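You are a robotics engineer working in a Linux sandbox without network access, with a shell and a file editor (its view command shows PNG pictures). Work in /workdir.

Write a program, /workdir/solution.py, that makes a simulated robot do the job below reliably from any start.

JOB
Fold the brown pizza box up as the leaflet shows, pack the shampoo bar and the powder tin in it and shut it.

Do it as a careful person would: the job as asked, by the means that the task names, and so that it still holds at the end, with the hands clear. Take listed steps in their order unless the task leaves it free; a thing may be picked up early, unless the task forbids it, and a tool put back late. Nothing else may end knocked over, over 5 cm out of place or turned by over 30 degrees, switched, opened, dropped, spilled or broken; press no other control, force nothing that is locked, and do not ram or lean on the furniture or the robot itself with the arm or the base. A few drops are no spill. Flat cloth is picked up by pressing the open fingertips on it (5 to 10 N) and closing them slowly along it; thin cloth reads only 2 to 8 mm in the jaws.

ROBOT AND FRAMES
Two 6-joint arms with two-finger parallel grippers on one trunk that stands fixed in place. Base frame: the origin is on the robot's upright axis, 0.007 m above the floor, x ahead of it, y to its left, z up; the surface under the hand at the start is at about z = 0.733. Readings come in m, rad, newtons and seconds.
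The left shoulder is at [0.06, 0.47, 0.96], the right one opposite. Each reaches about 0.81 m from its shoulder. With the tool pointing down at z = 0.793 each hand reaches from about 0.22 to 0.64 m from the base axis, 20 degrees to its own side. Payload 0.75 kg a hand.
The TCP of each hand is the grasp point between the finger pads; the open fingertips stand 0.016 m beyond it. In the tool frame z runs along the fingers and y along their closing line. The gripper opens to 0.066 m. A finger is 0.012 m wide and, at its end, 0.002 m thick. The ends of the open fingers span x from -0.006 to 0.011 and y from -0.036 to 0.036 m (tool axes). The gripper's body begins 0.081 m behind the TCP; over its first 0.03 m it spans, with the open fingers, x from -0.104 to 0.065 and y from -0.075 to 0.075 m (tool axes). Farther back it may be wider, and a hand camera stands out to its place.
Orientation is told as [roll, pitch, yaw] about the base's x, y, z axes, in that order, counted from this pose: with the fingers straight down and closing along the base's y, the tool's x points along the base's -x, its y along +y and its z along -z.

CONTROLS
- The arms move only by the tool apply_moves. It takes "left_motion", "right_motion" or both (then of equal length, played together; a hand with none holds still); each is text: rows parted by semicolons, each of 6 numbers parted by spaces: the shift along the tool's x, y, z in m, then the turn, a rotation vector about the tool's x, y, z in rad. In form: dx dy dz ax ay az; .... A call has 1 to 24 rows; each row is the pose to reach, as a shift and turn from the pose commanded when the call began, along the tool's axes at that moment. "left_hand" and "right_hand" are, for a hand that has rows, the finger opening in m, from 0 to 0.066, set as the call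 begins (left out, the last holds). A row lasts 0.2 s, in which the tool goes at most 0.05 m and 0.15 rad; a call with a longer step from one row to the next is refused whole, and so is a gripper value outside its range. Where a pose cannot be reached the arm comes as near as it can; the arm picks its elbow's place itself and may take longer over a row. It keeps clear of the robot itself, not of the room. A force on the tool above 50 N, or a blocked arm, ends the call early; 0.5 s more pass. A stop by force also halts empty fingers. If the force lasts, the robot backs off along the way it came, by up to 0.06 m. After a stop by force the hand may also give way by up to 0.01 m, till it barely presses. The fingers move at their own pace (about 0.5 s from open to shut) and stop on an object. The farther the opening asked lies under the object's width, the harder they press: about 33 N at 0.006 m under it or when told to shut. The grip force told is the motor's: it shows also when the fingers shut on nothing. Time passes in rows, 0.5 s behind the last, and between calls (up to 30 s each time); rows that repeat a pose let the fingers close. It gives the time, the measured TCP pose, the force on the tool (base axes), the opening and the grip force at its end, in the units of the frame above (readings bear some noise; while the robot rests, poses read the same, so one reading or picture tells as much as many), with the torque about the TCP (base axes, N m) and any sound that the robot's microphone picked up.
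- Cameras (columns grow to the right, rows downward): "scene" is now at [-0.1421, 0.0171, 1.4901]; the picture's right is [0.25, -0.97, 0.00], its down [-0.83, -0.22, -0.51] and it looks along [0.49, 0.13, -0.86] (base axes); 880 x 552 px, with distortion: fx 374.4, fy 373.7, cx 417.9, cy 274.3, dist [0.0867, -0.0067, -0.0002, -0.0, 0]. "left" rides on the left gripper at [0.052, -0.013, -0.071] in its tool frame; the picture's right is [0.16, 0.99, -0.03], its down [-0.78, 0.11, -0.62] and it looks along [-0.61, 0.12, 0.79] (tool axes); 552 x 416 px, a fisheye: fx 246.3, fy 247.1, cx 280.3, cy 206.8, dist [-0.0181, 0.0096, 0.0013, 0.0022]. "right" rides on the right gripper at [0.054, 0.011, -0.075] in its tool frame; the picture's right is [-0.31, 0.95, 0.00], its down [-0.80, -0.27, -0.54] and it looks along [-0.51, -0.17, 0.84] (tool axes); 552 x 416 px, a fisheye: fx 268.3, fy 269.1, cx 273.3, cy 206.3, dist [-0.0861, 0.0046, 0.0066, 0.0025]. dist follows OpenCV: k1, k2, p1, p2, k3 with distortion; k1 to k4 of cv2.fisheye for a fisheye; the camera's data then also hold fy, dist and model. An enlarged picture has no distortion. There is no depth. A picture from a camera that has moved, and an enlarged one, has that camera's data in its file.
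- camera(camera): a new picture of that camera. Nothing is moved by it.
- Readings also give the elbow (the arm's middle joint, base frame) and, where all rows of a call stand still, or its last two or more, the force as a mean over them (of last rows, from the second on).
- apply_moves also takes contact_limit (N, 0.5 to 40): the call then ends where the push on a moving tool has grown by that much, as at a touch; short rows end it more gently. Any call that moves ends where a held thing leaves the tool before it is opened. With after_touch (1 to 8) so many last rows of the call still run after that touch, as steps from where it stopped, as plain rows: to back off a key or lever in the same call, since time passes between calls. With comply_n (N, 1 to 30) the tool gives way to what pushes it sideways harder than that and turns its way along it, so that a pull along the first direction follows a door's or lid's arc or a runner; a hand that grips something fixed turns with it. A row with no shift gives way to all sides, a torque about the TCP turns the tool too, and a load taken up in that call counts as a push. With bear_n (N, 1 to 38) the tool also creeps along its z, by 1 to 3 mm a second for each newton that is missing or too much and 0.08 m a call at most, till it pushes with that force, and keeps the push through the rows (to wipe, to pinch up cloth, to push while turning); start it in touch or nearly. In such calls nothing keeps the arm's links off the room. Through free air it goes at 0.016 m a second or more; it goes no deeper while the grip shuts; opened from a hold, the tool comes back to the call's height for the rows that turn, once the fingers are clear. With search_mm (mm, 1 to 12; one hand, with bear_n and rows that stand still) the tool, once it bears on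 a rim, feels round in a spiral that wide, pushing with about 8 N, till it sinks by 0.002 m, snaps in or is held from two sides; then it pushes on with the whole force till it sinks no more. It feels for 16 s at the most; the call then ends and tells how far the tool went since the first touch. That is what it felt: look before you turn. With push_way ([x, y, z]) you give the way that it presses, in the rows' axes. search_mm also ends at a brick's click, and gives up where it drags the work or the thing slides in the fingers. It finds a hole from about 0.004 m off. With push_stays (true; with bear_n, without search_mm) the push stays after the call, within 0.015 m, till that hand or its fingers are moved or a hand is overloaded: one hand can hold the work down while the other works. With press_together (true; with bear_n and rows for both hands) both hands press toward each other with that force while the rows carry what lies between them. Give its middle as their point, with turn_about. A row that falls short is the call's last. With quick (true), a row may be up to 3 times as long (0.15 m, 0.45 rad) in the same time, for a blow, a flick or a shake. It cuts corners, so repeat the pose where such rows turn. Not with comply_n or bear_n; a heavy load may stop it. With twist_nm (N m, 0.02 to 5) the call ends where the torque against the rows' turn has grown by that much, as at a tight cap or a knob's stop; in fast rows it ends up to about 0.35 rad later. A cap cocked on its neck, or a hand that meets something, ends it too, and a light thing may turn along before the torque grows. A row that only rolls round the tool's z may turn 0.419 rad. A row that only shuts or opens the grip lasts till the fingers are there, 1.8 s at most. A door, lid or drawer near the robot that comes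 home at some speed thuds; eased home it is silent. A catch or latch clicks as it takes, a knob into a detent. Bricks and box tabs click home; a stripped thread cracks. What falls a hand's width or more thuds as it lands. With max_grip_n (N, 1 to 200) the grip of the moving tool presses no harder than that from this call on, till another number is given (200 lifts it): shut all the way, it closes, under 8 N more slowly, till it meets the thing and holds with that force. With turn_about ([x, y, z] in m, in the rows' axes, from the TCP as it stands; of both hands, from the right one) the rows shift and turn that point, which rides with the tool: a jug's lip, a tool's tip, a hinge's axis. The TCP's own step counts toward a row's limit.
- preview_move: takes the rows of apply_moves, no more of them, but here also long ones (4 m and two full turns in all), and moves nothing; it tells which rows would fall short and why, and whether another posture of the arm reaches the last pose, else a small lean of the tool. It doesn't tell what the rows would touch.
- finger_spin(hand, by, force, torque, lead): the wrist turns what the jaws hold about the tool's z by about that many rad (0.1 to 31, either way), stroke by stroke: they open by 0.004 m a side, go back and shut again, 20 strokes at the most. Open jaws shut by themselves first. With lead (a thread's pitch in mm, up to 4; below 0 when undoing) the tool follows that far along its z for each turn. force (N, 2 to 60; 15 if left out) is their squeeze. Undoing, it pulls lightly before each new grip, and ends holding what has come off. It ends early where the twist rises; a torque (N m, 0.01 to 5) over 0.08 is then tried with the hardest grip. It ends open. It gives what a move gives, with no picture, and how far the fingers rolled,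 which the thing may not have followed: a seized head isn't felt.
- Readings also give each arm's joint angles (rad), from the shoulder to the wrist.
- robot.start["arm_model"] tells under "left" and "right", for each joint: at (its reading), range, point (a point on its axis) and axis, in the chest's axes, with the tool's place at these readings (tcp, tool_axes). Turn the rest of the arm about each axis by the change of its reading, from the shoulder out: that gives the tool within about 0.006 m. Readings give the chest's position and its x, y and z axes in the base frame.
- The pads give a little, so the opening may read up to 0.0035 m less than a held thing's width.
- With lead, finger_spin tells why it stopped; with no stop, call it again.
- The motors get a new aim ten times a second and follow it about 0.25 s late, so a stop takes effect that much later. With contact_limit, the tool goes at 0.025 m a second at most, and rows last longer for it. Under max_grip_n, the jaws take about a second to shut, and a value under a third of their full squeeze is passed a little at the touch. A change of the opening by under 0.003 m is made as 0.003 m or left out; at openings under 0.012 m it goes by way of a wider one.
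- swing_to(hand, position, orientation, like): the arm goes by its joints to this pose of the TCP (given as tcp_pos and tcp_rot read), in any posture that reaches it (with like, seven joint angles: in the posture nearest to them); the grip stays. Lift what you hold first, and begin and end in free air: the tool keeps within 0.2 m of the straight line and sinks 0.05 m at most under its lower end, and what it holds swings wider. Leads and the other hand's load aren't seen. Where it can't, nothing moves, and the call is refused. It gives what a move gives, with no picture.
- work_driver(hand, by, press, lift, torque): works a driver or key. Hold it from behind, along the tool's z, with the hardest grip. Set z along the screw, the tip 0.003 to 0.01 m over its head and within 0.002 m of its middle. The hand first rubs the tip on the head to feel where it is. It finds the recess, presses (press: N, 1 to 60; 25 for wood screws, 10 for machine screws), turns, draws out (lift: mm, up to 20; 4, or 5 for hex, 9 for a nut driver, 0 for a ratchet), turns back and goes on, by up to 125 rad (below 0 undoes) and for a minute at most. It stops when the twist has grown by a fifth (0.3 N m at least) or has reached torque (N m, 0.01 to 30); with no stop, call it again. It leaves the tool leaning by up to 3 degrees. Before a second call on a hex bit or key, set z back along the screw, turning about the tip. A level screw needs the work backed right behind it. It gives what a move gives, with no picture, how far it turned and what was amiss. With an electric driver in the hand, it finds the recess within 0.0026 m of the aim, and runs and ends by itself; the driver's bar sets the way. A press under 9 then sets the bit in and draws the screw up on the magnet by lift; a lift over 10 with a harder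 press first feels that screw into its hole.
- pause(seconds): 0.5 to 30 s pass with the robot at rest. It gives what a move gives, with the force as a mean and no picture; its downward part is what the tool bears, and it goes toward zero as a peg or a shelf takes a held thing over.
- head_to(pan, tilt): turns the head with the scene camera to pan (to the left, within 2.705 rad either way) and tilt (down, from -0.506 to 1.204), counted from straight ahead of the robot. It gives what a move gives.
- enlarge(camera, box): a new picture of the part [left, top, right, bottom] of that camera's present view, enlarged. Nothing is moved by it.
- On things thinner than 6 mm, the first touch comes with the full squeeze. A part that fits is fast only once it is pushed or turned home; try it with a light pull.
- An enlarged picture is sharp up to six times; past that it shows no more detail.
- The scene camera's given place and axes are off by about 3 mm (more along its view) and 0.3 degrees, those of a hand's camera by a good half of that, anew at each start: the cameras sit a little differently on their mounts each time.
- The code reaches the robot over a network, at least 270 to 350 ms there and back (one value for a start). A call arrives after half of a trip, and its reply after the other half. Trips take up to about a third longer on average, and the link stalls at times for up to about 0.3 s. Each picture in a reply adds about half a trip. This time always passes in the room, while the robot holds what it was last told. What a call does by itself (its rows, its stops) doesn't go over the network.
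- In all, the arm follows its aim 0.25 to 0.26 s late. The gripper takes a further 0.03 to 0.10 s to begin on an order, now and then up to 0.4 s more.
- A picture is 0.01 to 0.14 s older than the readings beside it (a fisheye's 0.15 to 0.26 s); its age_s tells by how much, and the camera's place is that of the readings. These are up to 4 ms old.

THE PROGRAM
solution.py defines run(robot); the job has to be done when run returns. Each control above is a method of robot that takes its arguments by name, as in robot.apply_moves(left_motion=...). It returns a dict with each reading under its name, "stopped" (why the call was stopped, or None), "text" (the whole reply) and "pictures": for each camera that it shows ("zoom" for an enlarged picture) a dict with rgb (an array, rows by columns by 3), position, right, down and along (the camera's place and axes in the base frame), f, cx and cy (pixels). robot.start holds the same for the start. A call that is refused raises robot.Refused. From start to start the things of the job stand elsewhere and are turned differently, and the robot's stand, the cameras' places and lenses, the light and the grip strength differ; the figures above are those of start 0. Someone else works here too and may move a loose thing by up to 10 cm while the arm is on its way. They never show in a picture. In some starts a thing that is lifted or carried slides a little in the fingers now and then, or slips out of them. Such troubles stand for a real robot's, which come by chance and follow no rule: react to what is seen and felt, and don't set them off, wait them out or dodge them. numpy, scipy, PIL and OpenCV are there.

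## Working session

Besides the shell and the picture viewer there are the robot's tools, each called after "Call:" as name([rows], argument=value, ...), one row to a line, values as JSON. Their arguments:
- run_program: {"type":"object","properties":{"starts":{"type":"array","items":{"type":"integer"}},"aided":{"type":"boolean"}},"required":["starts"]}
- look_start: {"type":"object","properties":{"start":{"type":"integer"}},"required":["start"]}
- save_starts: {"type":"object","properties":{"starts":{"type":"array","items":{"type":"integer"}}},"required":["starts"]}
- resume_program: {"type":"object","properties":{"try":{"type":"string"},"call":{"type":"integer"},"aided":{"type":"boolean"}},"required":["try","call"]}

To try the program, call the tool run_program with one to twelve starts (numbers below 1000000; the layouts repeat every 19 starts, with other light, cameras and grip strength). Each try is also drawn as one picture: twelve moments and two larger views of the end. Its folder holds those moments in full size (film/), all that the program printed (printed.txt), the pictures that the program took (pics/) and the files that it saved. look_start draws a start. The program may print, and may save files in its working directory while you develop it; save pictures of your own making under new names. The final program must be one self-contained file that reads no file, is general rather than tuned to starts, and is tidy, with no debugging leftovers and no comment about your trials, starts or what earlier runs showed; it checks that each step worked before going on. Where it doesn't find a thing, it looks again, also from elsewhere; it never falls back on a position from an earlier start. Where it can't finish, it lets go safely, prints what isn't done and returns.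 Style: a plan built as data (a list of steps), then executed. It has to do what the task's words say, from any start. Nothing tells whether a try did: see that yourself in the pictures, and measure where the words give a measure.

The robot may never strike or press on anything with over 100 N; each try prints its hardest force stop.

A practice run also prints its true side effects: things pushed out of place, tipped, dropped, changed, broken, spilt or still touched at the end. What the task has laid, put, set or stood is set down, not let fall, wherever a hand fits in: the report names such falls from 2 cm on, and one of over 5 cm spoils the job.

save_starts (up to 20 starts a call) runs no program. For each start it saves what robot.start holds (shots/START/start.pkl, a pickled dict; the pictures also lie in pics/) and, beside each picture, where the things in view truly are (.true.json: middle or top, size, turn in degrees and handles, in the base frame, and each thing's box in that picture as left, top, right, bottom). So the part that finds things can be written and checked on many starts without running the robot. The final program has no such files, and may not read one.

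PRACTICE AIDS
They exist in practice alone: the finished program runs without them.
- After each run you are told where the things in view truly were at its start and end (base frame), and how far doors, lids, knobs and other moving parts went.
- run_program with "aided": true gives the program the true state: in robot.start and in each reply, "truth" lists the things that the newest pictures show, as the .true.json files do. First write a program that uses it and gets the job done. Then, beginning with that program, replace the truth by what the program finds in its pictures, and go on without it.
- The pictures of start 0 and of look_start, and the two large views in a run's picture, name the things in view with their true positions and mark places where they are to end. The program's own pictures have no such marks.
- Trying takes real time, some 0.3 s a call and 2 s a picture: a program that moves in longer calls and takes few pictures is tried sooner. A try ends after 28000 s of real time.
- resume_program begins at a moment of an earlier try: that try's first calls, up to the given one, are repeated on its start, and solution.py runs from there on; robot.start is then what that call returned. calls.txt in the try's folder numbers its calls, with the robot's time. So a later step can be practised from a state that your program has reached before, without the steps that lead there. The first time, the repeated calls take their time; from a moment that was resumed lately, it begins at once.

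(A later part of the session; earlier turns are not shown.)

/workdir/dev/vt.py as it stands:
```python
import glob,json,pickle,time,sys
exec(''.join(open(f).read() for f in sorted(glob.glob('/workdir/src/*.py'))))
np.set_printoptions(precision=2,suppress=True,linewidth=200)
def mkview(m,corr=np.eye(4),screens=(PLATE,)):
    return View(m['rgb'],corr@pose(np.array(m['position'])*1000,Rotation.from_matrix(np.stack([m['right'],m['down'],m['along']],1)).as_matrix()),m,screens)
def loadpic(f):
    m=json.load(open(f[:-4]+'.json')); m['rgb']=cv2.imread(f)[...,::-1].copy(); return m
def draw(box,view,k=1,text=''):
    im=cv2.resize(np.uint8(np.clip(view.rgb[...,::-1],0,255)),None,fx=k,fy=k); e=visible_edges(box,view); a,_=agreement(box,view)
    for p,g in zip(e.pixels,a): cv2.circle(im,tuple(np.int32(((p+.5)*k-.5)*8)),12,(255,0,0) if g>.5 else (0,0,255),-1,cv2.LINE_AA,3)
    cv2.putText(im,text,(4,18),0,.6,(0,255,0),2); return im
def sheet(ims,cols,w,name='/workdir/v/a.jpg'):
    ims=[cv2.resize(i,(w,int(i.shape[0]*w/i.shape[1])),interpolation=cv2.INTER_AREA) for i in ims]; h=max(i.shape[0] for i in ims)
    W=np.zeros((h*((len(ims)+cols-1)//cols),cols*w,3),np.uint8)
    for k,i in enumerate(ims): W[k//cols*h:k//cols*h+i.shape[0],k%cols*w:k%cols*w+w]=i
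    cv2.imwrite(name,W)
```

```bash
cd /workdir && cat src/30_box.py src/50_job.py && cat dev/tail.py mk.py
```

```text
# ------------------------------------------------------------------------------------- the box
# The box's own axes start on the table under the middle of its base: x goes to the far side and
# y to the front wall. Outlines are those of the flat blank and begin with the panel's crease.

Panel = namedtuple('Panel', 'parent crease outline')
CARD = 3.0
HALF_WIDTH, HALF_LENGTH, WALL = 81.5, 76.6, 48.0
EAR_CREASE, ROLL_CREASE, FRONT_EDGE, LID_CREASE, FLAP_CREASE = 73.3, 131.4, 177.5, -124.6, -267.7
SIDES, ENDS = {'far': 1, 'near': -1}, {'front': 1, 'back': -1}


def blank_panels():
    def strip(parent, crease, start, end, half, end_half):
        return Panel(parent, crease,
                     np.array([(-half, start), (half, start), (end_half, end), (-end_half, end)]))

    panels = {
        'base': strip(None, None, -HALF_LENGTH, HALF_LENGTH, HALF_WIDTH, HALF_WIDTH),
        'front wall': strip('base', 'front wall', HALF_LENGTH, HALF_LENGTH + WALL, 82.3, 82.3),
        'wall top': strip('front wall', 'roll', HALF_LENGTH + WALL, ROLL_CREASE, 78.5, 78.5),
        'inner wall': strip('wall top', 'roll', ROLL_CREASE, FRONT_EDGE, 78.5, 76),
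        'back wall': strip('base', 'back wall', -HALF_LENGTH, LID_CREASE, HALF_WIDTH, HALF_WIDTH),
        'lid': strip('back wall', 'lid', LID_CREASE, FLAP_CREASE, 77, 77),
        'flap': strip('lid', 'flap', FLAP_CREASE, -306.8, 72.5, 61)}
    for side, sign in SIDES.items():
        for name, parent, outline in (
                ('side', 'base', [(81.5, -73.3), (81.5, 73.3), (129.6, 73.3), (129.6, -73.3)]),
                ('front ear', f'{side} side',
                 [(84.4, 73.3), (127.7, 73.3), (127.7, 112.5), (117.8, 132.9), (84.4, 132.9)]),
                ('back ear', f'{side} side',
                 [(84.4, -73.3), (127.7, -73.3), (127.7, -108), (118, -128.7), (84.4, -128.7)]),
                ('wing', 'lid', [(77, -260.5), (77, -130.5), (88, -133), (97, -140), (105.5, -151),
                                 (117.3, -174), (117.3, -245)])):
            name = f'{side} {name}'
            panels[name] = Panel(parent, name, np.array(outline) * (sign, 1))
    return panels


def outward_normals(outline):
    normals = unit(np.roll(outline, -1, axis=0) - outline) @ [[0, -1], [1, 0]]
    return normals * np.sign(normals[0] @ (outline[0] - outline.mean(axis=0)))


def half_planes(outline):
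    normals = outward_normals(outline)
    return np.resize(np.c_[normals, np.sum(normals * outline, axis=1)], (7, 3)).T


def within_panels(flat):
    """For each panel, which of its row of points (x, y of the flat blank) lie on it."""
    return (flat @ BOUNDS[:, :2] < BOUNDS[:, 2:]).all(axis=2)


def edge_samples(spacing=7):
    """Points along all outlines: each one's panel, place and outward normal."""
    rows = []
    for index, (_, _, outline) in enumerate(PANELS.values()):
        for start, end, normal in zip(outline, np.roll(outline, -1, 0), outward_normals(outline)):
            count = max(1, int(np.linalg.norm(end - start) / spacing))
            rows += [(index, *(start + (end - start) * (k + 0.5) / count), 0, *normal, 0)
                     for k in range(count)]
    rows = np.array(rows)
    return rows[:, 0].astype(int), rows[:, 1:4], rows[:, 4:]


PANELS = blank_panels()
CREASES = {name: (np.r_[outline[0], 0], np.cross(Z, np.r_[outward_normals(outline)[0], 0]))
           for name, (_, _, outline) in PANELS.items()}
BOUNDS = np.array([half_planes(panel.outline) for panel in PANELS.values()])
EDGE_PANEL, EDGE_POINT, EDGE_NORMAL = edge_samples()
EDGE_IS_CUT = ~within_panels((EDGE_POINT + EDGE_NORMAL)[None, :, :2]).any(axis=0)


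class Box:
    """Where the box stands and how far each of its creases is folded."""

    def __init__(self, place, angles=None):
        self.place = place
        self.angles = angles or {panel.crease: 0.0 for panel in PANELS.values()}

    def at(self, point, axes=np.eye(3)):
        return self.place @ pose(point, axes)

    def way(self, vector):
        return self.place[:3, :3] @ vector

    def folded(self, angles):
        return Box(self.place, {**self.angles, **angles})

    def moved(self, place):
        return Box(place, self.angles)

    def frames(self):
        """For each panel, the pose that takes its flat outline to the middle of its card."""
        frames = {}
        for name, panel in PANELS.items():
            point, axis = CREASES[name]
            parent = frames[panel.parent] if panel.parent else self.at(CARD / 2 * Z)
            frames[name] = parent @ swung(point, axis * self.angles[panel.crease])
        return frames

    def stack(self):
        return np.array(list(self.frames().values()))

    def edge_points(self, chosen, flat):
        frames = self.stack()[EDGE_PANEL[chosen]]
        return np.einsum('nij,...nj->...ni', frames[:, :3, :3], flat) + frames[:, :3, 3]

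    def outline(self):
        return self.edge_points(slice(None), EDGE_POINT)

    def first_hit(self, eye, points):
        """What share of the way to each point the line of sight goes before it meets card."""
        frames = self.stack()
        local = (np.r_[[eye], points] - frames[:, None, :3, 3]) @ frames[:, :3, :3]
        start, way = local[:, :1], local[:, 1:] - local[:, :1]
        share = (np.sign(start[..., 2]) * CARD / 2 - start[..., 2]) / (way[..., 2] + 1e-9)
        met = within_panels((start + share[..., None] * way)[..., :2]) & (share > 0)
        return np.where(met, share, np.inf).min(axis=0)


# ---------------------------------------------------------------------- looking and calibrating

BENCH = np.array([420, -50, 742.])
HEAD_POSES = ((0, 0.95), (-0.4, 0.85), (0.4, 0.85))
GOOD_LIKENESS, FINE_LIKENESS = 0.6, 0.87
OVER_WALLS = 80
KEPT_BEND = 0.62
ARM_PLAY = np.repeat([0.5, 0.12], 3)

Sighting = namedtuple('Sighting', 'arm joints hand scale')


class Job:
    """The robot and what is known of the work."""

    def __init__(self, robot):
        self.link = Link(robot)
        self.arms = self.left, self.right = self.link.left, self.link.right
        self.head_poses = itertools.cycle(HEAD_POSES)
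        self.scene_fix, self.calibrated = np.eye(4), False
        self.box = self.overview = self.clutter = self.stand = self.goal = None
        self.bends, self.goods = {}, {}

    def level(self, height):
        return self.box.place[2, 3] + height

    def lifted(self, place, height=OVER_WALLS):
        return shifted(place, max(0, self.level(height) - place[2, 3]) * Z)

    def expect(self, angles):
        self.box = self.box.folded(angles)

    def overbend(self, crease, usual):
        """How far to bend a crease so that it rests upright, going by how it sprang back before."""
        if crease in self.bends and self.box.angles[crease] > 70:
            usual = self.bends[crease] + (90 - self.box.angles[crease]) / KEPT_BEND
        self.bends[crease] = min(usual, 174)
        return self.bends[crease]

    def view(self, picture, fix):
        axes = np.stack([picture[key] for key in ('right', 'down', 'along')], axis=1)
        place = pose(np.array(picture['position']) * 1000, Rotation.from_matrix(axes).as_matrix())
        screens = [PLATE, *self.left.screens(), *self.right.screens()]
        return View(picture['rgb'], fix @ place, picture, screens)

    def picture(self, camera):
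        return self.link.call('camera', camera=camera)['pictures'][camera]

    def hand_view(self, arm):
        hand = shifted(arm.tip, arm.drop * Z) @ arm.mount
        return self.view(self.picture(arm.name), hand @ inverse(arm.reading))

    def survey(self):
        self.overview = self.view(self.picture('scene'), self.scene_fix)
        return self.overview

    def turn_head(self):
        pan, tilt = next(self.head_poses)
        self.link.call('head_to', pan=pan, tilt=tilt)
        self.survey()

    def close_up(self, points, margin=14):
        """An enlarged picture of the scene that takes in the given points."""
        pixels, size = self.overview.project(points), self.overview.size
        low, high = pixels.min(axis=0) - margin, pixels.max(axis=0) + margin
        half = np.clip(max((high - low) / size), 1 / 6, 1) * size / 2
        middle = np.clip((low + high) / 2, half, size - half)
        frame = [int(edge) for edge in (*(middle - half), *(middle + half))]
        reply = self.link.call('enlarge', camera='scene', box=frame)
        return self.view(reply['pictures']['zoom'], self.scene_fix)

    def close_up_around(self, middle, reach):
        return self.close_up(middle + np.r_[reach, 0] * [(-1, -1, 0), (-1, 1, 0), (1, 0, 0)], 4)

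    def box_view(self):
        return self.close_up(self.box.outline())

    def seek(self, turns):
        """Finds the box roughly, wherever on the bench it is."""
        middle = np.r_[BENCH[:2], self.box.place[2, 3]]
        plan = self.survey().from_above(middle, (400, 800), 4)
        box = searched(self.box, plan, turns)
        self.box = fitted(searched(box, plan, (-2, 0, 2)), self.overview, reaches=(5, 3, 2))

    def look(self, ranges=None):
        """Measures where the box stands, and the given creases within their ranges of angles."""
        ranges, freedoms = ranges or {}, SLIDING if self.calibrated else LEVEL
        wall, lid = self.box.angles['back wall'], self.box.angles['lid']
        if wall > 0:
            ranges = {'back wall': (wall - 20, min(wall + 15, 90)), 'lid': (lid - 4, lid + 4), **ranges}
        for _ in range(3):
            view = self.box_view()
            box = fitted(self.box, view, freedoms)
            for _ in range(2):
                for crease, limits in ranges.items():
                    box = scanned(box, view, crease, *limits)
                box = fitted(box, view, freedoms, list(ranges), (6, 3))
                if likeness(box, view) > FINE_LIKENESS:
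                    break
            if likeness(box, view) > GOOD_LIKENESS:
                self.box = box
                return box
            self.seek(range(-48, 49, 4))
        raise Trouble('the box is not to be made out')


def find_blank(job):
    job.turn_head()
    for arm in job.arms:
        arm.settle()
        arm.park()
    job.box = Box(pose(BENCH))
    job.seek(range(-180, 180, 4))
    job.look()


def certainty(blank, view, hand):
    """A matrix that scales an error of the hand's pose by how surely its camera would show it."""
    edges = visible_edges(blank, view)
    points = carry(inverse(hand), blank.edge_points(edges.chosen, edges.flat))
    slopes = edges.weights * np.array([
        np.sum((view.project(carry(hand @ nudge(step), points)) - edges.pixels) * edges.normals, 1)
        for step in np.eye(6)])
    doubt = np.linalg.inv(slopes @ slopes.T + 1e-4 * np.eye(6)) + np.diag(ARM_PLAY ** 2)
    return np.linalg.cholesky(np.linalg.inv(doubt)).T


def viewpoints(job, arm, count=8):
    """Poses from which the hand's camera sees the blank well, in very different postures."""
    camera = job.view(job.link.robot.start['pictures'][arm.name], inverse(arm.first_reading))
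    choices = []
    for x, y, height, forward, outward, spin in np.random.default_rng(0).uniform(
            (320, -330, 70, -25, -5, -160), (410, 150, 190, 10, 45, 160), (1000, 6)):
        place = pose((x, y, job.box.place[2, 3] + height),
                     upright(forward, -arm.sense * outward, spin))
        joints = arm.joints_for(place)
        if arm.leeway(place) > 0.25 and joints[4] * np.cos(joints[3]) > 0.3 and len(choices) < 300:
            view = camera.moved(place @ camera.place, [PLATE, (place, hand_blocks(WIDE_OPEN))])
            choices.append((np.linalg.det(certainty(job.box, view, place)), joints))
    if len(choices) < 4 * count:
        raise Trouble(f'the {arm.name} hand has no good view of the blank')
    choices.sort(key=lambda choice: -choice[0])
    postures = np.array([joints for _, joints in choices[:len(choices) // 4]])
    chosen = [postures[0]]
    while len(chosen) < count:
        apart = np.linalg.norm((postures[:, None] - chosen) * (2, 2, 2, 2, 2, 1), axis=2)
        chosen.append(postures[apart.min(axis=1).argmax()])
    return [arm.pose_at(joints) for joints in sorted(chosen, key=lambda joints: joints[5])]


def solve_offsets(job, sightings, blank):
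    """Fits the arms' joint offsets, their cameras' mounts and the blank's pose to the sightings.

    Returns the blank's pose and by how many standard errors each sighting disagrees.
    """
    spread = np.r_[np.tile(np.repeat([0.02, 0.05, 1.5, 0.2], 3), 2), 15, 15, 10, 1]

    def adopt(numbers):
        numbers = numbers * spread
        for arm, own in zip(job.arms, numbers[:24].reshape(2, 12)):
            arm.offsets, arm.mount = own[:6], nudge(own[6:])
        return blank @ pose(numbers[24:27], turn(numbers[27] * Z))

    def misses(numbers):
        place = adopt(numbers)
        return np.concatenate([
            scale @ difference(place @ hand, arm.pose_at(joints + arm.offsets) @ arm.mount)
            for arm, joints, hand, scale in sightings] + [numbers])

    result = least_squares(misses, np.zeros(28), loss='soft_l1', f_scale=2, max_nfev=20)
    return adopt(result.x), np.sqrt(np.mean(result.fun[:-28].reshape(-1, 6) ** 2, axis=1))


def calibrate(job):
    """Uses the flat blank as a target to bring both arms and the scene camera into agreement."""
    before = blank = job.look()
    sightings, misses = [], [np.inf]
    for arm in (job.right, job.left):
        for place in viewpoints(job, arm):
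            arm.travel(place, grip=WIDE_OPEN)
            arm.settle()
            view, hand = job.hand_view(arm), arm.tip @ arm.mount
            guesses = blank, searched(blank, view, (-4, 0, 4), FLOATING)
            seen = max((fitted(guess, view, FLOATING, (), (24, 16, 10, 6, 3, 2))
                        for guess in guesses), key=lambda box: support(box, view))
            if support(seen, view) > 20 and likeness(seen, view) > GOOD_LIKENESS:
                sightings.append(Sighting(arm, arm.joints_for(arm.reading),
                                          inverse(seen.place) @ hand, certainty(seen, view, hand)))
                found, misses = solve_offsets(job, sightings, before.place)
                blank = blank.moved(found)
        arm.park()
    view = job.box_view()
    drift = np.abs(difference(before.place, fitted(before, view).place)).max()
    fewest = min(sum(sighting.arm is arm for sighting in sightings) for arm in job.arms)
    job.calibrated = drift < 1 and fewest >= 5 and np.median(misses) < 3
    if job.calibrated:
        apparent = fitted(before, view, FLOATING, (), (8, 4, 3, 2))
        job.scene_fix = blank.place @ inverse(apparent.place) @ job.scene_fix
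        job.box = blank
        job.survey()




# ---- development tail
import pickle,time,sys,traceback
np.set_printoptions(precision=1,suppress=True,linewidth=200)
_f=open('log.txt','w')
def log(*a): print(*a,file=_f,flush=True)
TR={}; VIEWS={}; NP=[0]; NC=[0]; STATES={}; JOB=[None]; FRESH=set()
NAMES={'far side':'left side','near side':'right side','far front ear':'left front ear','near front ear':'right front ear','far back ear':'left back ear','near back ear':'right back ear','front wall':'front wall','roll':'inner wall','back wall':'back wall','lid':'lid','far wing':'left lid wing','near wing':'right lid wing','flap':'lid flap'}
SHORT=dict(zip(NAMES,'fs ns ffe nfe fbe nbe fw roll bw lid fwi nwi flap'.split()))
def note(r):
    if r.get('truth'): FRESH.clear()
    for t in r.get('truth') or []:
        n=t['name'].replace('brown pizza ','').replace('box ',''); TR[n]=t; FRESH.add(n)
def tang(k):
    g=lambda n:TR.get(n,{}).get('now',0) or 0
    return (g('wall top')+g('inner wall'))/2 if k=='roll' else g(NAMES[k])
def tbox():
    if 'box' not in TR: return ''
    return f"{np.array(TR['box']['centre'])*1000} {TR['box'].get('yaw')}"
def angs(): return ' '.join(f"{SHORT[k]}={tang(k):.0f}" for k in NAMES if abs(tang(k))>=1)
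LAST={}
_call=Link.call
def call(s,c,**k):
    r=_call(s,c,**k); NP[0]+=len(r.get('pictures') or {}); NC[0]+=1; note(r)
    if c=='apply_moves' and JOB[0] and JOB[0].box is not None:
        job=JOB[0]; f=sys._getframe(1); st=[]
        while f and f.f_code.co_name!='perform':
            if f.f_code.co_name not in('send','play','move'): st.append(f'{f.f_code.co_name}:{f.f_lineno-f.f_code.co_firstlineno}')
            f=f.f_back
        out=f" m{NC[0]} {'/'.join(st[::-1][:2])}"
        for a in job.arms:
            if a.name+'_motion' in k:
                out+=f" {a.name[0]} {carry(inverse(job.box.place),a.tip[:3,3])} e{job.box.place[:3,:3].T@(a.tip[:3,3]-a.aim[:3,3])} r{job.box.place[:3,:3].T@turn_of(a.tip[:3,:3]@a.aim[:3,:3].T)} w{a.opening:.1f} F{np.round(a.told('contact_force')).astype(int)}"
        ch={n:tang(n) for n in NAMES if abs(tang(n)-LAST.get(n,0))>1.5}; LAST.update(ch)
        out+=' '+' '.join(f'{SHORT[n]}={v:.0f}' for n,v in ch.items())
        if 'box' in TR:
            c=np.r_[np.array(TR['box']['centre'])*1000,TR['box'].get('yaw') or 0]
            if abs(c-LAST.get('box',0)).max()>1.5: LAST['box']=c; out+=f' box{c}'
        if r.get('heard'): out+=f" HEARD {r['heard']}"
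        if r.get('stopped'): out+=' STOP '+r['stopped'][:90]
        for x in re.findall(r'hand out of reach.*?: (.*)',r['text']): out+=' SHORT '+x
        log(' '.join(out.split()).replace('[ ','[').replace('. ',' ').replace('.]',']'))
    return r
Link.call=call
_view=Job.view
def view(s,p,fix):
    v=_view(s,p,fix); VIEWS[NP[0]]=(fix,v.screens,s.box and (s.box.place,s.box.angles)); return v
Job.view=view
_look=Job.look
def look(s,ranges=None,*a,**k):
    t=time.process_time(); b=_look(s,ranges,*a,**k); VIEWS[NP[0]]+=((b.place,b.angles),ranges,{n:tang(n) for n in NAMES},dict(TR.get('box',{})))
    e=np.r_[carry(b.place,(0,2,0))[:2]-np.array(TR['box']['centre'][:2])*1000,(heading(b.place[:,0])-(TR['box'].get('yaw') or 0))%360-180] if 'box' in TR else b.place[:3,3]
    log(f'L{NC[0]} pic{NP[0]} err{e}',' '.join(f'{SHORT[n]} {b.angles[n]:.0f}/{tang(n):.0f}' for n in ranges or {}),f'like {LIKE[0]:.2f} cpu{time.process_time()-t:.1f}'); return b
Job.look=look
LIKE=[0]; _like=likeness
def likeness(b,v): LIKE[0]=_like(b,v); return LIKE[0]
def freeze(job):
    d={k:v for k,v in job.__dict__.items() if k not in('link','arms','left','right','head_poses','overview','box')}
    d['stand']=d['stand'] and tuple(d['stand'])
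    d=pickle.dumps(({k:({n:tuple(g) for n,g in v.items()} if k in('goods','packed') else v) for k,v in d.items()},job.box and (job.box.place,job.box.angles),[{k:v for k,v in a.__dict__.items() if k!='link'} for a in job.arms],
       {k:v for k,v in job.link.reply.items() if k not in('pictures','truth','text')},job.link.clicks,NC[0],TR)); return d
def thaw(robot,blob):
    d,box,arms,reply,clicks,NC[0],tr=pickle.loads(blob); TR.update(tr)
    for k,v in reply.items(): robot.start.setdefault(k,v)
    job=Job(robot); job.__dict__.update({k:({n:Thing(*g) for n,g in v.items()} if k in('goods','packed') else v) for k,v in d.items()}); job.box=Box(*box); job.link.clicks=clicks
    for a,s in zip(job.arms,arms): a.__dict__.update(s)
    job.survey(); return job
def run(robot):
    note(robot.start); job=JOB[0]=thaw(robot,STATE) if STATE else Job(robot)
    names=[s.name for s in PLAN]; first=names.index(FIRST) if FIRST else 0
    try:
        for step in PLAN[first:]:
            STATES[step.name]=freeze(job); pickle.dump(STATES,open('state.pkl','wb'))
            log(f"S{NC[0]} t{job.link.reply['time_s']:.0f} {step.name} | {tbox()} {angs()}")
            if UNTIL and step.name.startswith(UNTIL): break
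            if not perform(job,step): print('FAILED',step.name); let_go(job); break
        if 'extra' in globals(): extra(job)
    except Exception: print(traceback.format_exc()[-900:])
    log(f"S{NC[0]} t{job.link.reply['time_s']:.0f} end | {tbox()} {angs()} cpu {time.process_time():.0f}")
    pickle.dump(VIEWS,open('views.pkl','wb'))
# python mk.py [until=..] [try=045_start4 first=..] [extra=file]
import sys,glob,pickle
A=dict(a.split('=',1) for a in sys.argv[1:]); s=''.join(open(f).read() for f in sorted(glob.glob('/workdir/src/*.py'))); st=first=None
if 'final' not in A:
    if 'try' in A:
        S=pickle.load(open(f"/workdir/runs/{A['try']}/state.pkl",'rb')); first=[k for k in S if k.startswith(A['first'])][0]; st=S[first]; print('resume at call',pickle.loads(st)[5]); first=A.get('as',first)
    s+=open('/workdir/dev/tail.py').read()+(open(A['extra']).read() if 'extra' in A else '')+f"\nUNTIL={A.get('until')!r}\nFIRST={first!r}\nSTATE={st!r}\n"
open('/workdir/solution.py','w').write(s); compile(s,'s','exec')
```

```bash
cd /workdir && cat dev/dry2.py dry.sh lg.sh sm.sh ed.py; ls dev
```

```text
exec(open('/workdir/dev/vt.py').read())
import traceback
# kinematic dry run: python dev/dry2.py "flat x,y,yaw" "roll" "pack" [z]
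JOINT_STIFFNESS=JOINT_STIFFNESS*1e6
class Fake:
    class Refused(Exception): pass
    start=pickle.load(open('/workdir/shots/4/start.pkl','rb'))
    def pause(s,**k): return {}
g=np.stack(np.meshgrid(*[np.linspace(0,1,4)]*3),-1).reshape(-1,3); BODY=np.concatenate([np.array(a)+(np.array(c)-a)*g for a,c in HAND_BODY])
def gap(P,blocks): return np.linalg.norm(np.maximum(0,np.maximum(blocks[0]-P[:,None],P[:,None]-blocks[1])),axis=2).min()
def dry(stands,z=736,easel=None,steps=None):
    job=Job(Fake()); W={a:66 for a in job.arms}; M={}; P={s:pose((x,y,z),turn(a*Z)) for s,(x,y,a) in zip((SIDE_STAND,EAR_STAND,ROLLING_STAND,PACKING_STAND),stands)}; Q={}
    job.box=Box(P[SIDE_STAND]); job.look=lambda r={},**k:(job.expect({n:35 for n in r if "side" in n and job.n>8 and job.box.angles[n]<5}),job.box)[1]; globals()['stand_place']=lambda j,s:P[s]; job.link.clicks=2; globals()['clutter']=lambda j:0
    def low(k,v):
        if v<M.get(k,(999,))[0]:
            f=sys._getframe()
            while f and f.f_code is not step.action.__code__: f=f.f_back
            M[k]=(v,f.f_lineno-f.f_code.co_firstlineno if f else 0)
    def play(*strokes,**k):
        for row in zip(*subdivided([[s.arm.aim,*s.path] for s in strokes],20,6)):
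            N={a:a.aim for a in job.arms}; N.update({s.arm:T for s,T in zip(strokes,row)})
            for s in strokes:
                a=s.arm; T=N[a]; B=carry(T,BODY); n=a.name[0]; o=job.arms[a is job.left]
                low(n+'.reach',606-a.stretch(T)); low(n+'.table',B[:,2].min()-z+5); low(n+'.plate',gap(B,PLATE[1])); low('hands',gap(carry(inverse(N[o]),B),hand_blocks(W[o])))
                if easel is not None:
                    E=carry(inverse(easel),B); low(n+'.easel',np.maximum(abs(E[:,1])-210,E[:,2]*cos(54)-E[:,0]*sin(54)).min())
        Link.play(job.link,*strokes,**k)
    job.link.play=play
    def send(arms,orders,options):
        for a,o in zip(arms,orders):
            for T in o:
                a.command=T; n=a.name[0]; q=a.joints_for(T); low(n+'.sing',np.degrees(q[4])); low(n+'.jump',50-np.degrees(abs(q-Q.get(a,q)).max())); Q[a]=q
                for j in range(6): low(f'{n}.q{j}',np.degrees(min(q[j]-JOINT_LOW[j],JOINT_HIGH[j]-q[j]))*2)
        for a in arms:
            T=a.pose_at(a.joints_for(a.command)+JOINT_SAG-a.lead)@inverse(TCP_TO_TIP); W[a]=options.get(a.name+'_hand',W[a]/1000)*1000; w=W[a]
            if w==0 and 'crease' in step.name and 'slide_box' not in str(traceback.extract_stack()): w=40
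            if w==0 and 'curl' in step.name: w=48
            if w==0 and 'side' in step.name and job.n<12 and 'slide_box' not in str(traceback.extract_stack()): w=52
            w=w or 2
            job.n+=1; job.link.reply={**job.link.reply,a.name+'_tcp_pos':T[:3,3]/1000,a.name+'_tcp_rot':Rotation.from_matrix(T[:3,:3]@upright(0,0,0)).as_euler('xyz'),a.name+'_gripper_width':w/1000}
        return len(orders[0])
    job.link.send=send; step=PLAN[0]; job.n=0
    for a in job.arms: a.park()
    for step in PLAN[2:]:
        if 'pack' in step.name: continue
        M.clear(); job.n=0
        try:
            if step.prepare and step.prepare is not tow_blank: step.prepare(job)
            job.n=0; step.action(job,*step.arguments)
        except Trouble as t: M[str(t)]=(0,0)
        bad=' '.join(f'{k}={round(v)}@{l}' for k,(v,l) in M.items() if v<14)
        if bad: print('  ',step.name,bad)
if __name__=='__main__':
    for a in sys.argv[1:]:
        v=eval(a); print(v); dry(v[:4],easel=pose((*v[4][:2],736),turn(v[4][2]*Z))@pose((-96,0,0)) if len(v)>4 else None)
python dev/dry2.py "(394,-185,3),(362,-185,3),(372,-175,3),(368,-45,3)" "(379,-298,-10),(356,-298,0),(367,-206,-4),(358,-197,-6),(646,-350,-21)" "(399,-162,8),(374,-162,9),(377,-162,10),(368,-45,3)"
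# lg.sh run from-pattern [n] : log lines without free-air moves
sed -n "/^S.*$2/,\$p" runs/$1/log.txt | grep -v "/hop:4\|/park:\|/travel:" | head -${3:-40} | sed 's/ like /~/; s/ cpu[0-9.]*$//; s/^\(m[0-9]*\) [a-z_]*:/\1 :/' | sed "s, r\[[^]]*\],,g" | cut -c1-${4:-135}
# sm.sh NNN : last state line of each start of a run
for d in runs/$1_*; do echo "$(basename $d) $(grep '^S' $d/log.txt | tail -1 | cut -c1-170)"; done
import glob
def rep(a,b,n=1):
    hits=[f for f in sorted(glob.glob('/workdir/src/*.py')) if a in open(f).read()]
    c=sum(open(f).read().count(a) for f in hits)
    if c!=n: print('!! FOUND',c,'times:',a[:70]); return
    for f in hits:
        s=open(f).read().replace(a,b); open(f,'w').write(s)
def fn(name,text):
    import re
    for f in sorted(glob.glob('/workdir/src/*.py')):
        s=open(f).read(); m=re.search(r'^( *)(def|class) '+name+r'\b.*\n((\1 +.*)?\n)*',s,re.M)
        if m:
            body=m[0].rstrip('\n'); end=m.start()+len(body)
            open(f,'w').write(s[:m.start()]+text.strip('\n')+s[end:] if text else s[:m.start()]+s[m.end():]); return
    print('!! no',name)
cal0.py
cal1.py
cal2.py
dry.py
dry2.py
e1.py
e10.py
e11.py
e12.py
e13.py
e14.py
e15.py
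e16.py
e17.py
e18.py
e19.py
e2.py
e20.py
e21.py
e22.py
e23.py
e24.py
e25.py
e26.py
e27.py
e28.py
e29.py
e3.py
e30.py
e31.py
e4.py
e5.py
e6.py
e7.py
e8.py
e9.py
gt.py
id.py
id2.py
id3.py
lay.py
lib0.py
lib1.py
lib2.py
lk.py
pry.py
pt.py
rl.py
sc.py
st.py
t1.py
t2.py
tail.py
vt.py
x1.py
x_pry.py
```

```bash
cd /workdir && sh lg.sh 061_start9 "roll the" 45 170; echo; sh lg.sh 061_start1 "roll the" 45 170
```

```text
S356 t711 roll the front wall over the ears | [ 389. -179.  745.] 170.0 fs=77 ns=84 ffe=79 nfe=78 fbe=82 nbe=80
L357 pic81 err[-1.8  3.8  1. ] ~0.95
m358 :13/unpin:2 l [25.7 163 4 ] e[-2.1 -2.8 1 ] w56.2 F[0 0 -3]
m359 :13/unpin:3 l [25.7 163.7 76.4] e[-2.1 -2.2 -3.6] w55.9 F[0 0 -4]
m360 :14/take_wall:3 r [-86.8 -16.6 67.9] e[0.7 -1.6 -0.1] w50.2 F[0 0 3]
m361 :14/take_wall:3 r [-85.9 -18.8 67.1] e[1.6 -3.8 -0.9] w50.2 F[-3 -4 1]
L362 pic82 err[-1.8  3.8  1. ] ~0.95
m363 :14/take_wall:5 r [-90.1 -12.5 15 ] e[-2.6 2.5 1 ] w50.2 F[0 1 3]
m364 :14/take_wall:6 r [-83.2 -13.7 14.4] e[-1.7 1.3 0.4] w1.9 F[-5 -3 2] ns=90
m366 :15/hop:5 l [-47.4 187.9 50.9] e[0.6 0.4 -0.4] w33.8 F[-5 6 2]
L367 pic83 err[-1.9  4.1  0.6] ~0.91
m368 :18 r [-81.8 -12.1 29.2] e[-0.3 1.9 1.2] w1.9 F[-1 -1 -4] ns=85 box[390 -181 753 170]
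m369 :19 l [-47.6 180.9 19.7] e[0.3 1.4 0.3] w33.8 F[-4 4 3]
m370 :20 l [-47.2 176.9 14.3] e[0.7 1.4 1.4] w33.8 F[-4 4 4]
m371 :21 l [-44.9 156.3 11.8] e[3 4.7 -1 ] w34.2 F[-3 5 3]
m372 :22 l [-49.7 148.7 38 ] e[-1.8 3.7 -5.1] w34.2 F[0 1 -8] r [-81.2 -13.6 14.5] e[0.3 0.3 0.5] w1.9 F[0 -1 10] ns=89 fw=15 roll=7 box[390 -182 745 170]
m373 :24 l [-43.8 123.1 70.6] e[4.1 8.8 -4.7] w34.6 F[-4 9 1] ns=86 nfe=81 fw=37 roll=11 box[392 -184 745 169]
m374 :26 l [-77.5 56.3 90.9] e[0.5 4.1 -2 ] w34.2 F[-5 9 2] r [-86.7 -31.5 13.6] e[-1.9 2 -0.4] w2.3 F[-5 -2 5] fs=74 ns=89 ffe=86 nfe=89 fw=80 roll=6 box[380 -181 745 -1
L375 pic84 err[-2.3  4.5  0.5] fw 82/80 roll 5/6~0.94
m376 :35 l [-50.6 54.4 90.7] e[0.4 3.8 -2.2] w34.2 F[-5 12 2] ffe=92 fw=91 roll=8
m377 :35 l [-50 39.4 81.5] e[1 2.2 -0.6] w33.8 F[-5 11 5] ffe=98 roll=24
m378 :35 l [-50.2 32.6 71.2] e[0.8 1.5 4 ] w33.4 F[-5 7 8] fs=79 ffe=106 roll=35
m379 :37 l [-48 41.7 61.9] e[2 -2.3 7.9] w0.0 F[4 -10 2] fs=81 ffe=96 fw=82 roll=40
m380 :38 l [-52.4 43.9 59 ] e[2.6 -0.1 6 ] w0.0 F[4 -10 2] fs=84 ffe=92 fw=76 roll=46
m381 :39 l [-52.4 43.8 52.1] e[2.6 -0.2 6.1] w0.0 F[2 -3 7] fs=88 roll=51
L382 pic85 err[-2.2  4.3  1. ] roll 88/52~0.92
L383 pic86 err[-2.1  4.3  1. ] ~0.92
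m384 <lambda>:0/slide_box:4 l [-52.2 44.4 51.4] e[2.6 -0.3 5.4] w0.0 F[2 -4 -1]
m385 <lambda>:0/slide_box:4 l [-53.3 47.2 75.3] e[1.5 2.5 -4.7] w0.0 F[-1 1 -4] fs=79 ffe=86 roll=36
m386 <lambda>:0/slide_box:4 l [-54.8 46.1 226.1] e[-0 1.5 -3.9] w0.0 F[0 -2 -3] fs=77 ffe=79 nfe=87 fw=50 roll=27
m387 <lambda>:0/slide_box:4 l [-19.7 686.2 270.3] e[-1.1 3.4 -7.5] w0.0 F[-4 -1 -3]
m388 <lambda>:0/slide_box:4 r [-79.8 -9.1 15.1] e[2 3.2 1.1] w1.9 F[1 1 -3] box[382 -177 746 -174]
m389 <lambda>:0/slide_box:4 r [-82.2 -10.2 82.1] e[-0.4 2.2 2.1] w1.9 F[-1 0 -5] ns=70 nfe=78 box[375 -178 785 -174]
m390 <lambda>:0/slide_box:4 r [-81.4 -11.9 230 ] e[0.4 0.4 0 ] w1.9 F[0 0 -5] ns=56 box[365 -180 915 -174]
m391 <lambda>:0/slide_box:4 r [-107.9 -308.7 272.6] e[-2.2 4.6 -5.3] w1.9 F[-4 1 -3] box[308 -429 957 -105]
m398 :19/settle:4 r [-97.2 22.1 273.2] e[-1.7 4 -4.7] w1.9 F[-4 0 -4]
m399 :19/settle:4 l [-16.8 1016.9 270.2] e[-0.8 1.9 -7.6] w0.0 F[-4 0 -3]
m406 :19/settle:4 r [-149.7 28.7 278 ] e[-0.5 0 0.2] w1.9 F[-4 0 -4] box[310 -434 962 -105]
m407 :19/settle:4 l [85.2 999.6 277.7] e[-0.6 -1.1 -0.1] w0.0 F[-4 1 -3]
m414 :19/settle:4 r [-99.6 16.7 278.5] e[-0.2 -0.5 0.6] w1.9 F[-4 -1 -4]
m415 :19/settle:4 l [-14.7 1013.5 278.3] e[0.6 -0.1 0.4] w0.0 F[-4 1 -3]
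m416 :25/_run_code:23 r [-99.5 17.7 276.9] e[-0.1 0.5 -1 ] w1.9 F[-5 0 -3]
m417 :25/_run_code:23 l [-14.1 1013.9 279.1] e[1.3 0.3 1.2] w0.0 F[-3 1 -1]
S417 t824 end | [ 310. -433.  961.] -105.0 fs=77 ns=55 ffe=78 nfe=78 fbe=81 nbe=80 fw=49 roll=27 bw=-1 cpu 63

S325 t654 roll the front wall over the ears | [ 366. -297.  748.] 180.0 fs=77 ns=81 ffe=80 nfe=79 fbe=80 nbe=80
L326 pic73 err[ 1.4  2.6 -0.4] ~0.91
m327 :13/unpin:2 l [30.1 163.5 5.7] e[1.9 -2.1 2.7] w56.0 F[0 0 -2]
m328 :13/unpin:3 l [28.3 165.3 78.3] e[0.1 -0.3 -1.7] w56.0 F[4 -6 -4]
m329 :14/take_wall:3 r [-84.4 -17.3 69.2] e[3.1 -2.3 1.2] w50.3 F[1 2 3]
m330 :14/take_wall:3 r [-86.9 -16.7 67.9] e[0.6 -1.7 -0.1] w50.3 F[-4 -2 0]
L331 pic74 err[ 1.5  3.1 -0.5] ~0.90
m332 :14/take_wall:5 r [-85.7 -16.3 15 ] e[1.8 -1.3 1 ] w50.3 F[2 0 3]
m333 :14/take_wall:6 r [-81.9 -15.6 15.4] e[-0.4 -0.6 1.4] w1.7 F[-5 -2 2] ns=90 box[367 -299 748 179]
m335 :15/hop:5 l [-46.8 187.6 50.7] e[0.9 0 -0.6] w34.0 F[-4 8 3]
L336 pic75 err[0.9 3.1 0.5] ~0.81
m337 :18 r [-78.5 -13.9 31.5] e[3.4 0.2 3.5] w1.7 F[-1 1 -6] ns=85 box[370 -299 757 179]
m338 :19 l [-48.4 180.4 18.9] e[-0.7 0.8 -0.5] w34.0 F[-3 6 4]
m339 :20 l [-47.2 177 14.1] e[0.5 1.4 1.3] w34.0 F[-4 8 4]
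m340 :21 l [-45.1 155.7 13 ] e[2.6 4.1 0.2] w34.2 F[-5 11 3]
m341 :22 l [-47.8 149.5 35.5] e[-0.1 4.5 -7.6] w34.2 F[1 1 -6] r [-79.6 -15 15.8] e[2.3 -0.9 1.8] w1.7 F[1 2 4] ns=90 fw=14 roll=7 box[369 -299 748 179]
m342 :24 l [-42.7 118.8 73.5] e[5 4.5 -1.8] w34.4 F[-6 17 2] ns=86 nfe=82 fw=40 roll=11 box[372 -302 747 179]
m343 :26 l [-33.1 157.9 93.2] e[6.4 2.9 0.3] w34.0 F[7 -8 -1] r [-73.5 67.1 14 ] e[5.7 -9.2 -0 ] w1.7 F[-4 -13 11] fs=75 ns=90 ffe=85 nfe=89 fw=76 roll=7 box[377 -223 747
L344 pic76 err[1.2 2.7 0.3] fw 72/76 roll 6/7~0.96
m345 :35 l [-49.3 52.6 90.5] e[-2.7 1.7 -2.4] w34.4 F[-6 15 2] ffe=92 fw=91 roll=10
m346 :35 l [-48.7 38.5 81.9] e[-2.2 1 -0.1] w34.0 F[-5 14 5] ffe=99 nfe=91 roll=25
m347 :35 l [-48.6 31.4 69.5] e[-2 -0.3 2.4] w33.6 F[-8 13 7] fs=81 ffe=108 roll=37
m348 :37 l [-47.1 41.8 63.6] e[2.9 -2.2 9.6] w0.0 F[4 -12 3] ffe=94 nfe=89 fw=80 roll=40
m349 :38 l [-52.6 44.1 58 ] e[2.4 0.1 5 ] w0.0 F[4 -12 0] fs=87 ffe=88 fw=71 roll=49
m350 :39 l [-52.7 43 53.2] e[2.3 -1 7.2] w0.0 F[-2 8 8] fs=89 roll=52
L351 pic77 err[1.2 2.6 0.3] roll 53/53~0.94
S351 t707 lock its tabs | [ 377. -222.  747.] 174.0 fs=89 ns=90 ffe=89 nfe=88 fbe=80 nbe=80 fw=72 roll=53
m352 :7/leave_wall:1 r [-87.4 -8.9 16.7] e[1 -0.6 2.7] w43.9 F[0 -1 -3]
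m353 :7/leave_wall:2 r [-87 -6.4 84.1] e[1.3 1.8 4.1] w43.9 F[0 0 -3]
m355 :8/hop:5 r [44.4 10.2 78.6] e[-0.6 0.2 -1.4] w39.9 F[-6 -5 0]
L356 pic78 err[1.1 3.  0.3] roll 53/54~0.94
m357 :10 r [43 67.4 72.4] e[-2 2.4 0.4] w39.9 F[-8 -7 1]
m358 :11 r [46.3 68.1 50.4] e[1.3 3.1 20.4] w40.1 F[-5 -6 27] roll=55
m359 :12 l [-54.6 43.5 71.3] e[0.2 0.9 -4.7] w0.0 F[-1 1 -4] box[377 -221 749 175]
m362 :15 r [48 73.1 50.2] e[3 7.1 34.2] w33.8 F[-15 -12 37]
m363 :19/ease_off:2 r [48.4 74.2 50.3] e[0.4 1.1 -3.4] w33.8 F[-9 -7 27] box[380 -219 748 175]
m364 :19/open_wide:1 r [48.5 84.7 45.9] e[0.5 11.7 -7.8] w65.5 F[0 2 15] fs=91 ns=91 ffe=95 nfe=95 fw=77 roll=60 box[380 -221 747 175]
m365 :19/draw_back:1 r [51.4 65.1 89.8] e[-4.3 -6.6 -38.3] w65.9 F[-1 0 -4] fs=77 ns=81 ffe=80 nfe=80 fw=50 roll=39
m366 :19/rise:1 r [55.9 64.4 209.1] e[4.5 -0.7 9.1] w65.9 F[0 0 -3]
m367 :19/unwind:8 r [-52.9 -285.3 275.5] e[-3.3 0 2.8] w65.9 F[5 0 2]
m368 :19/settle:4 r [-53.2 -283.9 270.9] e[-3.7 1.5 -1.8] w65.9 F[-5 0 -3]
m369 :19/settle:4 l [-151.4 710.1 266.9] e[-1.6 0.5 -5.9] w0.0 F[-4 0 -4]
m370 :25/_run_code:23 r [-49.9 -286.5 272.6] e[-0.4 -1.1 -0.1] w65.9 F[-4 1 -4]
m371 :25/_run_code:23 l [-150.3 708.6 273.3] e[-0.6 -1 0.6] w0.0 F[-5 0 -3]
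S371 t748 end | [ 380. -221.  747.] 175.0 fs=77 ns=81 ffe=80 nfe=80 fbe=80 nbe=80 fw=50 roll=39 cpu 44
```

```bash
cd /workdir && sh lg.sh 061_start3 "roll the" 50 170; cat dev/lk.py
```

```text
S388 t766 roll the front wall over the ears | [ 361. -257.  735.] -178.0 fs=77 ns=84 ffe=80 nfe=79 fbe=81 nbe=80
L389 pic82 err[-0.1  2.1  0.5] ~0.90
m390 :13/unpin:2 l [29.3 160.9 6.7] e[0.7 -4.7 3.7] w56.0 F[-2 2 0] box[362 -258 735 -178]
m391 :13/unpin:3 l [27.1 162.5 79.5] e[-1.5 -3.1 -0.5] w56.0 F[4 -4 -3]
m392 :14/take_wall:3 r [-87.6 -17.6 69.1] e[-0.1 -2.6 1.1] w50.2 F[1 2 3]
m393 :14/take_wall:3 r [-87.1 -16.8 68.9] e[0.4 -1.8 0.9] w50.2 F[-3 -2 1]
L394 pic83 err[-0.1  2.   0.4] ~0.90
m395 :14/take_wall:5 r [-86.7 -14.4 15.3] e[0.8 0.6 1.3] w50.2 F[0 1 3]
m396 :14/take_wall:6 r [-81.1 -13.7 14.9] e[0.4 1.3 0.9] w1.8 F[-4 -1 2] ns=89
m398 :15/hop:5 l [-45.4 187.3 47.8] e[5.1 -0.1 -3.6] w34.0 F[-4 4 4]
L399 pic84 err[-1.   2.   0.3] ~0.84
m400 :18 r [-78.4 -14.1 31.2] e[4.3 1.9 3.2] w1.8 F[2 2 -6] ns=84 box[367 -256 744 -178]
m401 :19 l [-52.2 181.1 21.8] e[-1.7 1.7 2.5] w34.0 F[-2 5 4]
m402 :20 l [-52.6 175.6 15.9] e[-2.1 0.3 3 ] w34.0 F[-5 7 3]
m403 :21 l [-51.5 154.6 14.1] e[-1 3.2 1.3] w34.2 F[-4 9 3] fw=2
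m404 :22 l [-54.4 147.5 37.6] e[-3.9 2.7 -5.5] w34.2 F[1 0 -7] r [-80 -17.1 14.7] e[2.6 -1.1 0.7] w1.8 F[0 0 10] ns=89 fw=15 roll=7 box[366 -260 735 -179]
m405 :24 l [-51.6 117.8 74.2] e[-1.1 3.6 -1.1] w34.2 F[-7 12 2] nfe=85 fw=43
m406 :26 l [-46.2 143 92.8] e[-1.7 1.6 -0.2] w34.2 F[6 -9 -3] r [-71.5 57.7 14.6] e[4 -0.9 0.6] w1.8 F[-3 -8 13] fs=75 ffe=87 nfe=89 fw=81 box[372 -185 735 -179]
L407 pic85 err[-0.   1.9  0.6] fw 83/81 roll 5/7~0.94
m408 :35 l [-53.9 52 92.6] e[-3.6 1.5 -0.3] w34.2 F[-6 13 2] ffe=92 fw=91 roll=11
m409 :35 l [-53.8 38.4 84.1] e[-3.5 1.3 2.1] w33.8 F[-4 11 4] ffe=99 roll=24
m410 :35 l [-53.5 30.6 72.5] e[-3.2 -0.6 5.3] w33.4 F[-5 8 6] fs=79 ffe=107 roll=35
m411 :37 l [-52.6 39 64.2] e[-2.6 -5 10.2] w0.0 F[5 -9 1] ffe=103
m412 :38 l [-57.2 42.1 62.7] e[-2.2 -1.9 9.7] w0.0 F[3 -6 2] fs=81 fw=88 roll=37
m413 :39 l [-58.4 42.8 51.5] e[-3.4 -1.2 5.5] w0.0 F[0 0 5] fs=88 fw=86 roll=48 box[371 -182 735 -178]
L414 pic86 err[-0.1  1.5 -0. ] roll 60/48~0.83
S414 t818 lock its tabs | [ 371. -182.  735.] -178.0 fs=88 ns=89 ffe=101 nfe=89 fbe=81 nbe=80 fw=86 roll=48
m415 :7/leave_wall:1 r [-84.9 -13.8 15.4] e[1.4 2.3 1.4] w44.4 F[2 -1 -4] ffe=100 roll=49
m416 :7/leave_wall:2 r [-84.8 -15 82.8] e[1.5 1.1 2.8] w44.4 F[0 0 -4]
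m418 :8/hop:5 r [44.9 11.4 78.6] e[-0.1 1.4 -1.4] w39.6 F[-6 -5 1]
L419 pic87 err[-0.8  1.7  0.1] roll 48/50~0.93
m420 :10 r [41.2 66 72.8] e[-3.8 1 0.8] w39.6 F[-6 -7 2] fs=89
m421 :11 r [44.1 69.3 42.8] e[-0.9 4.3 12.8] w39.6 F[-7 -5 18] fs=92 ffe=97 roll=58 box[372 -180 735 -178]
m422 :12 l [-58.6 42.2 73.2] e[-5.6 0.6 -2.8] w0.0 F[0 -2 -5] ffe=95 roll=61
m425 :15 r [45.8 70.6 21.4] e[0.8 4.6 5.4] w30.0 F[-2 -2 7] roll=73 box[374 -175 735 -178]
m426 :16 r [45 69.6 18 ] e[-0 3.6 11 ] w30.2 F[-1 -2 1] STOP stopped in row 1 (right hand): the held thing left the tool; the commanded pose is now the
m427 :16 r [44.8 70.2 9.6] e[-0.2 4.2 2.6] w30.4 F[-1 0 6] roll=77
m428 :17 r [45.5 71.7 9.7] e[0.5 1.7 2.7] w8.4 F[-3 -4 2] fw=90 roll=90 box[374 -184 735 -178]
m429 :18 r [44.3 73 9.6] e[-0.7 1 1.6] w8.4 F[-6 -6 1] box[373 -182 735 -178]
m430 :21 r [44.7 73.4 27.4] e[-0.3 0.4 1.4] w16.4 F[0 0 -4]
m431 :22 r [44.6 73.6 28.2] e[-0.4 0.6 2.2] w8.8 F[-2 -1 0]
m432 :23 r [46.6 75 20.4] e[1.6 2 4.4] w9.4 F[1 2 17] box[374 -180 735 -178] HEARD click, click
m433 :26/leave_wall:1 r [44.6 73.3 16.6] e[-0.4 0.3 0.6] w44.0 F[0 -1 -4]
m434 :26/leave_wall:2 r [42.8 74.5 81.6] e[-2.2 1.5 1.6] w44.0 F[0 0 -4]
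S434 t857 raise the back wall | [ 374. -180.  735.] -178.0 fs=89 ns=89 ffe=90 nfe=90 fbe=81 nbe=80 fw=90 roll=90
m435 :3/take_wall:3 r [-0.2 75.4 69.7] e[-0.2 2.4 1.7] w50.0 F[2 1 3]
m436 :3/take_wall:3 r [-0.2 74.1 68.8] e[-0.2 1.1 0.8] w50.0 F[-3 -6 1]
L437 pic88 err[-1.   1.4  0.4] ~0.93
m438 :3/take_wall:5 r [-0.2 73.9 20 ] e[-0.2 0.9 2 ] w50.0 F[1 0 2]
m439 :3/take_wall:6 r [0.1 74 19.6] e[0.1 1 1.6] w8.4 F[0 0 2]
# python dev/lk.py run cols width pic... : pictures with the fitted box drawn in (suffix t: true angles, c: clutter)
exec(open('/workdir/dev/vt.py').read())
def allviews(run): return pickle.load(open(f'/workdir/runs/{run}/views.pkl','rb'))
def getview(run,n):
    A=allviews(run); V=A[n]; f=sorted(glob.glob(f'/workdir/runs/{run}/pics/*.png'),key=lambda g:int(g.split('/')[-1].split('_')[0]))[n-1-max(A)]
    return mkview(loadpic(f),V[0],V[1]),V
if __name__=='__main__':
    ims=[]
    for n in sys.argv[4:]:
        run=sys.argv[1]
        if ':' in n: s,n=n.split(':'); run=run.split('_')[0]+'_start'+s
        v,V=getview(run,int(n.strip('tc'))); b=Box(*(V[3] if len(V)>3 else V[2]))
        if 't' in n: b=b.folded(V[5])
        ims.append(draw(b,v,1,f'{run} {n} {likeness(b,v):.2f}'))
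        if 'c' in n:
            class J: box=b; close_up_around=lambda s,*a,**k:v; level=lambda s,h:b.place[2,3]
            c=clutter(J())
            for u in v.project(np.c_[c,np.full(len(c),b.place[2,3])]): cv2.circle(ims[-1],tuple(np.int32(u)),1,(0,0,255),-1)
    sheet(ims,int(sys.argv[2]),int(sys.argv[3]))
```

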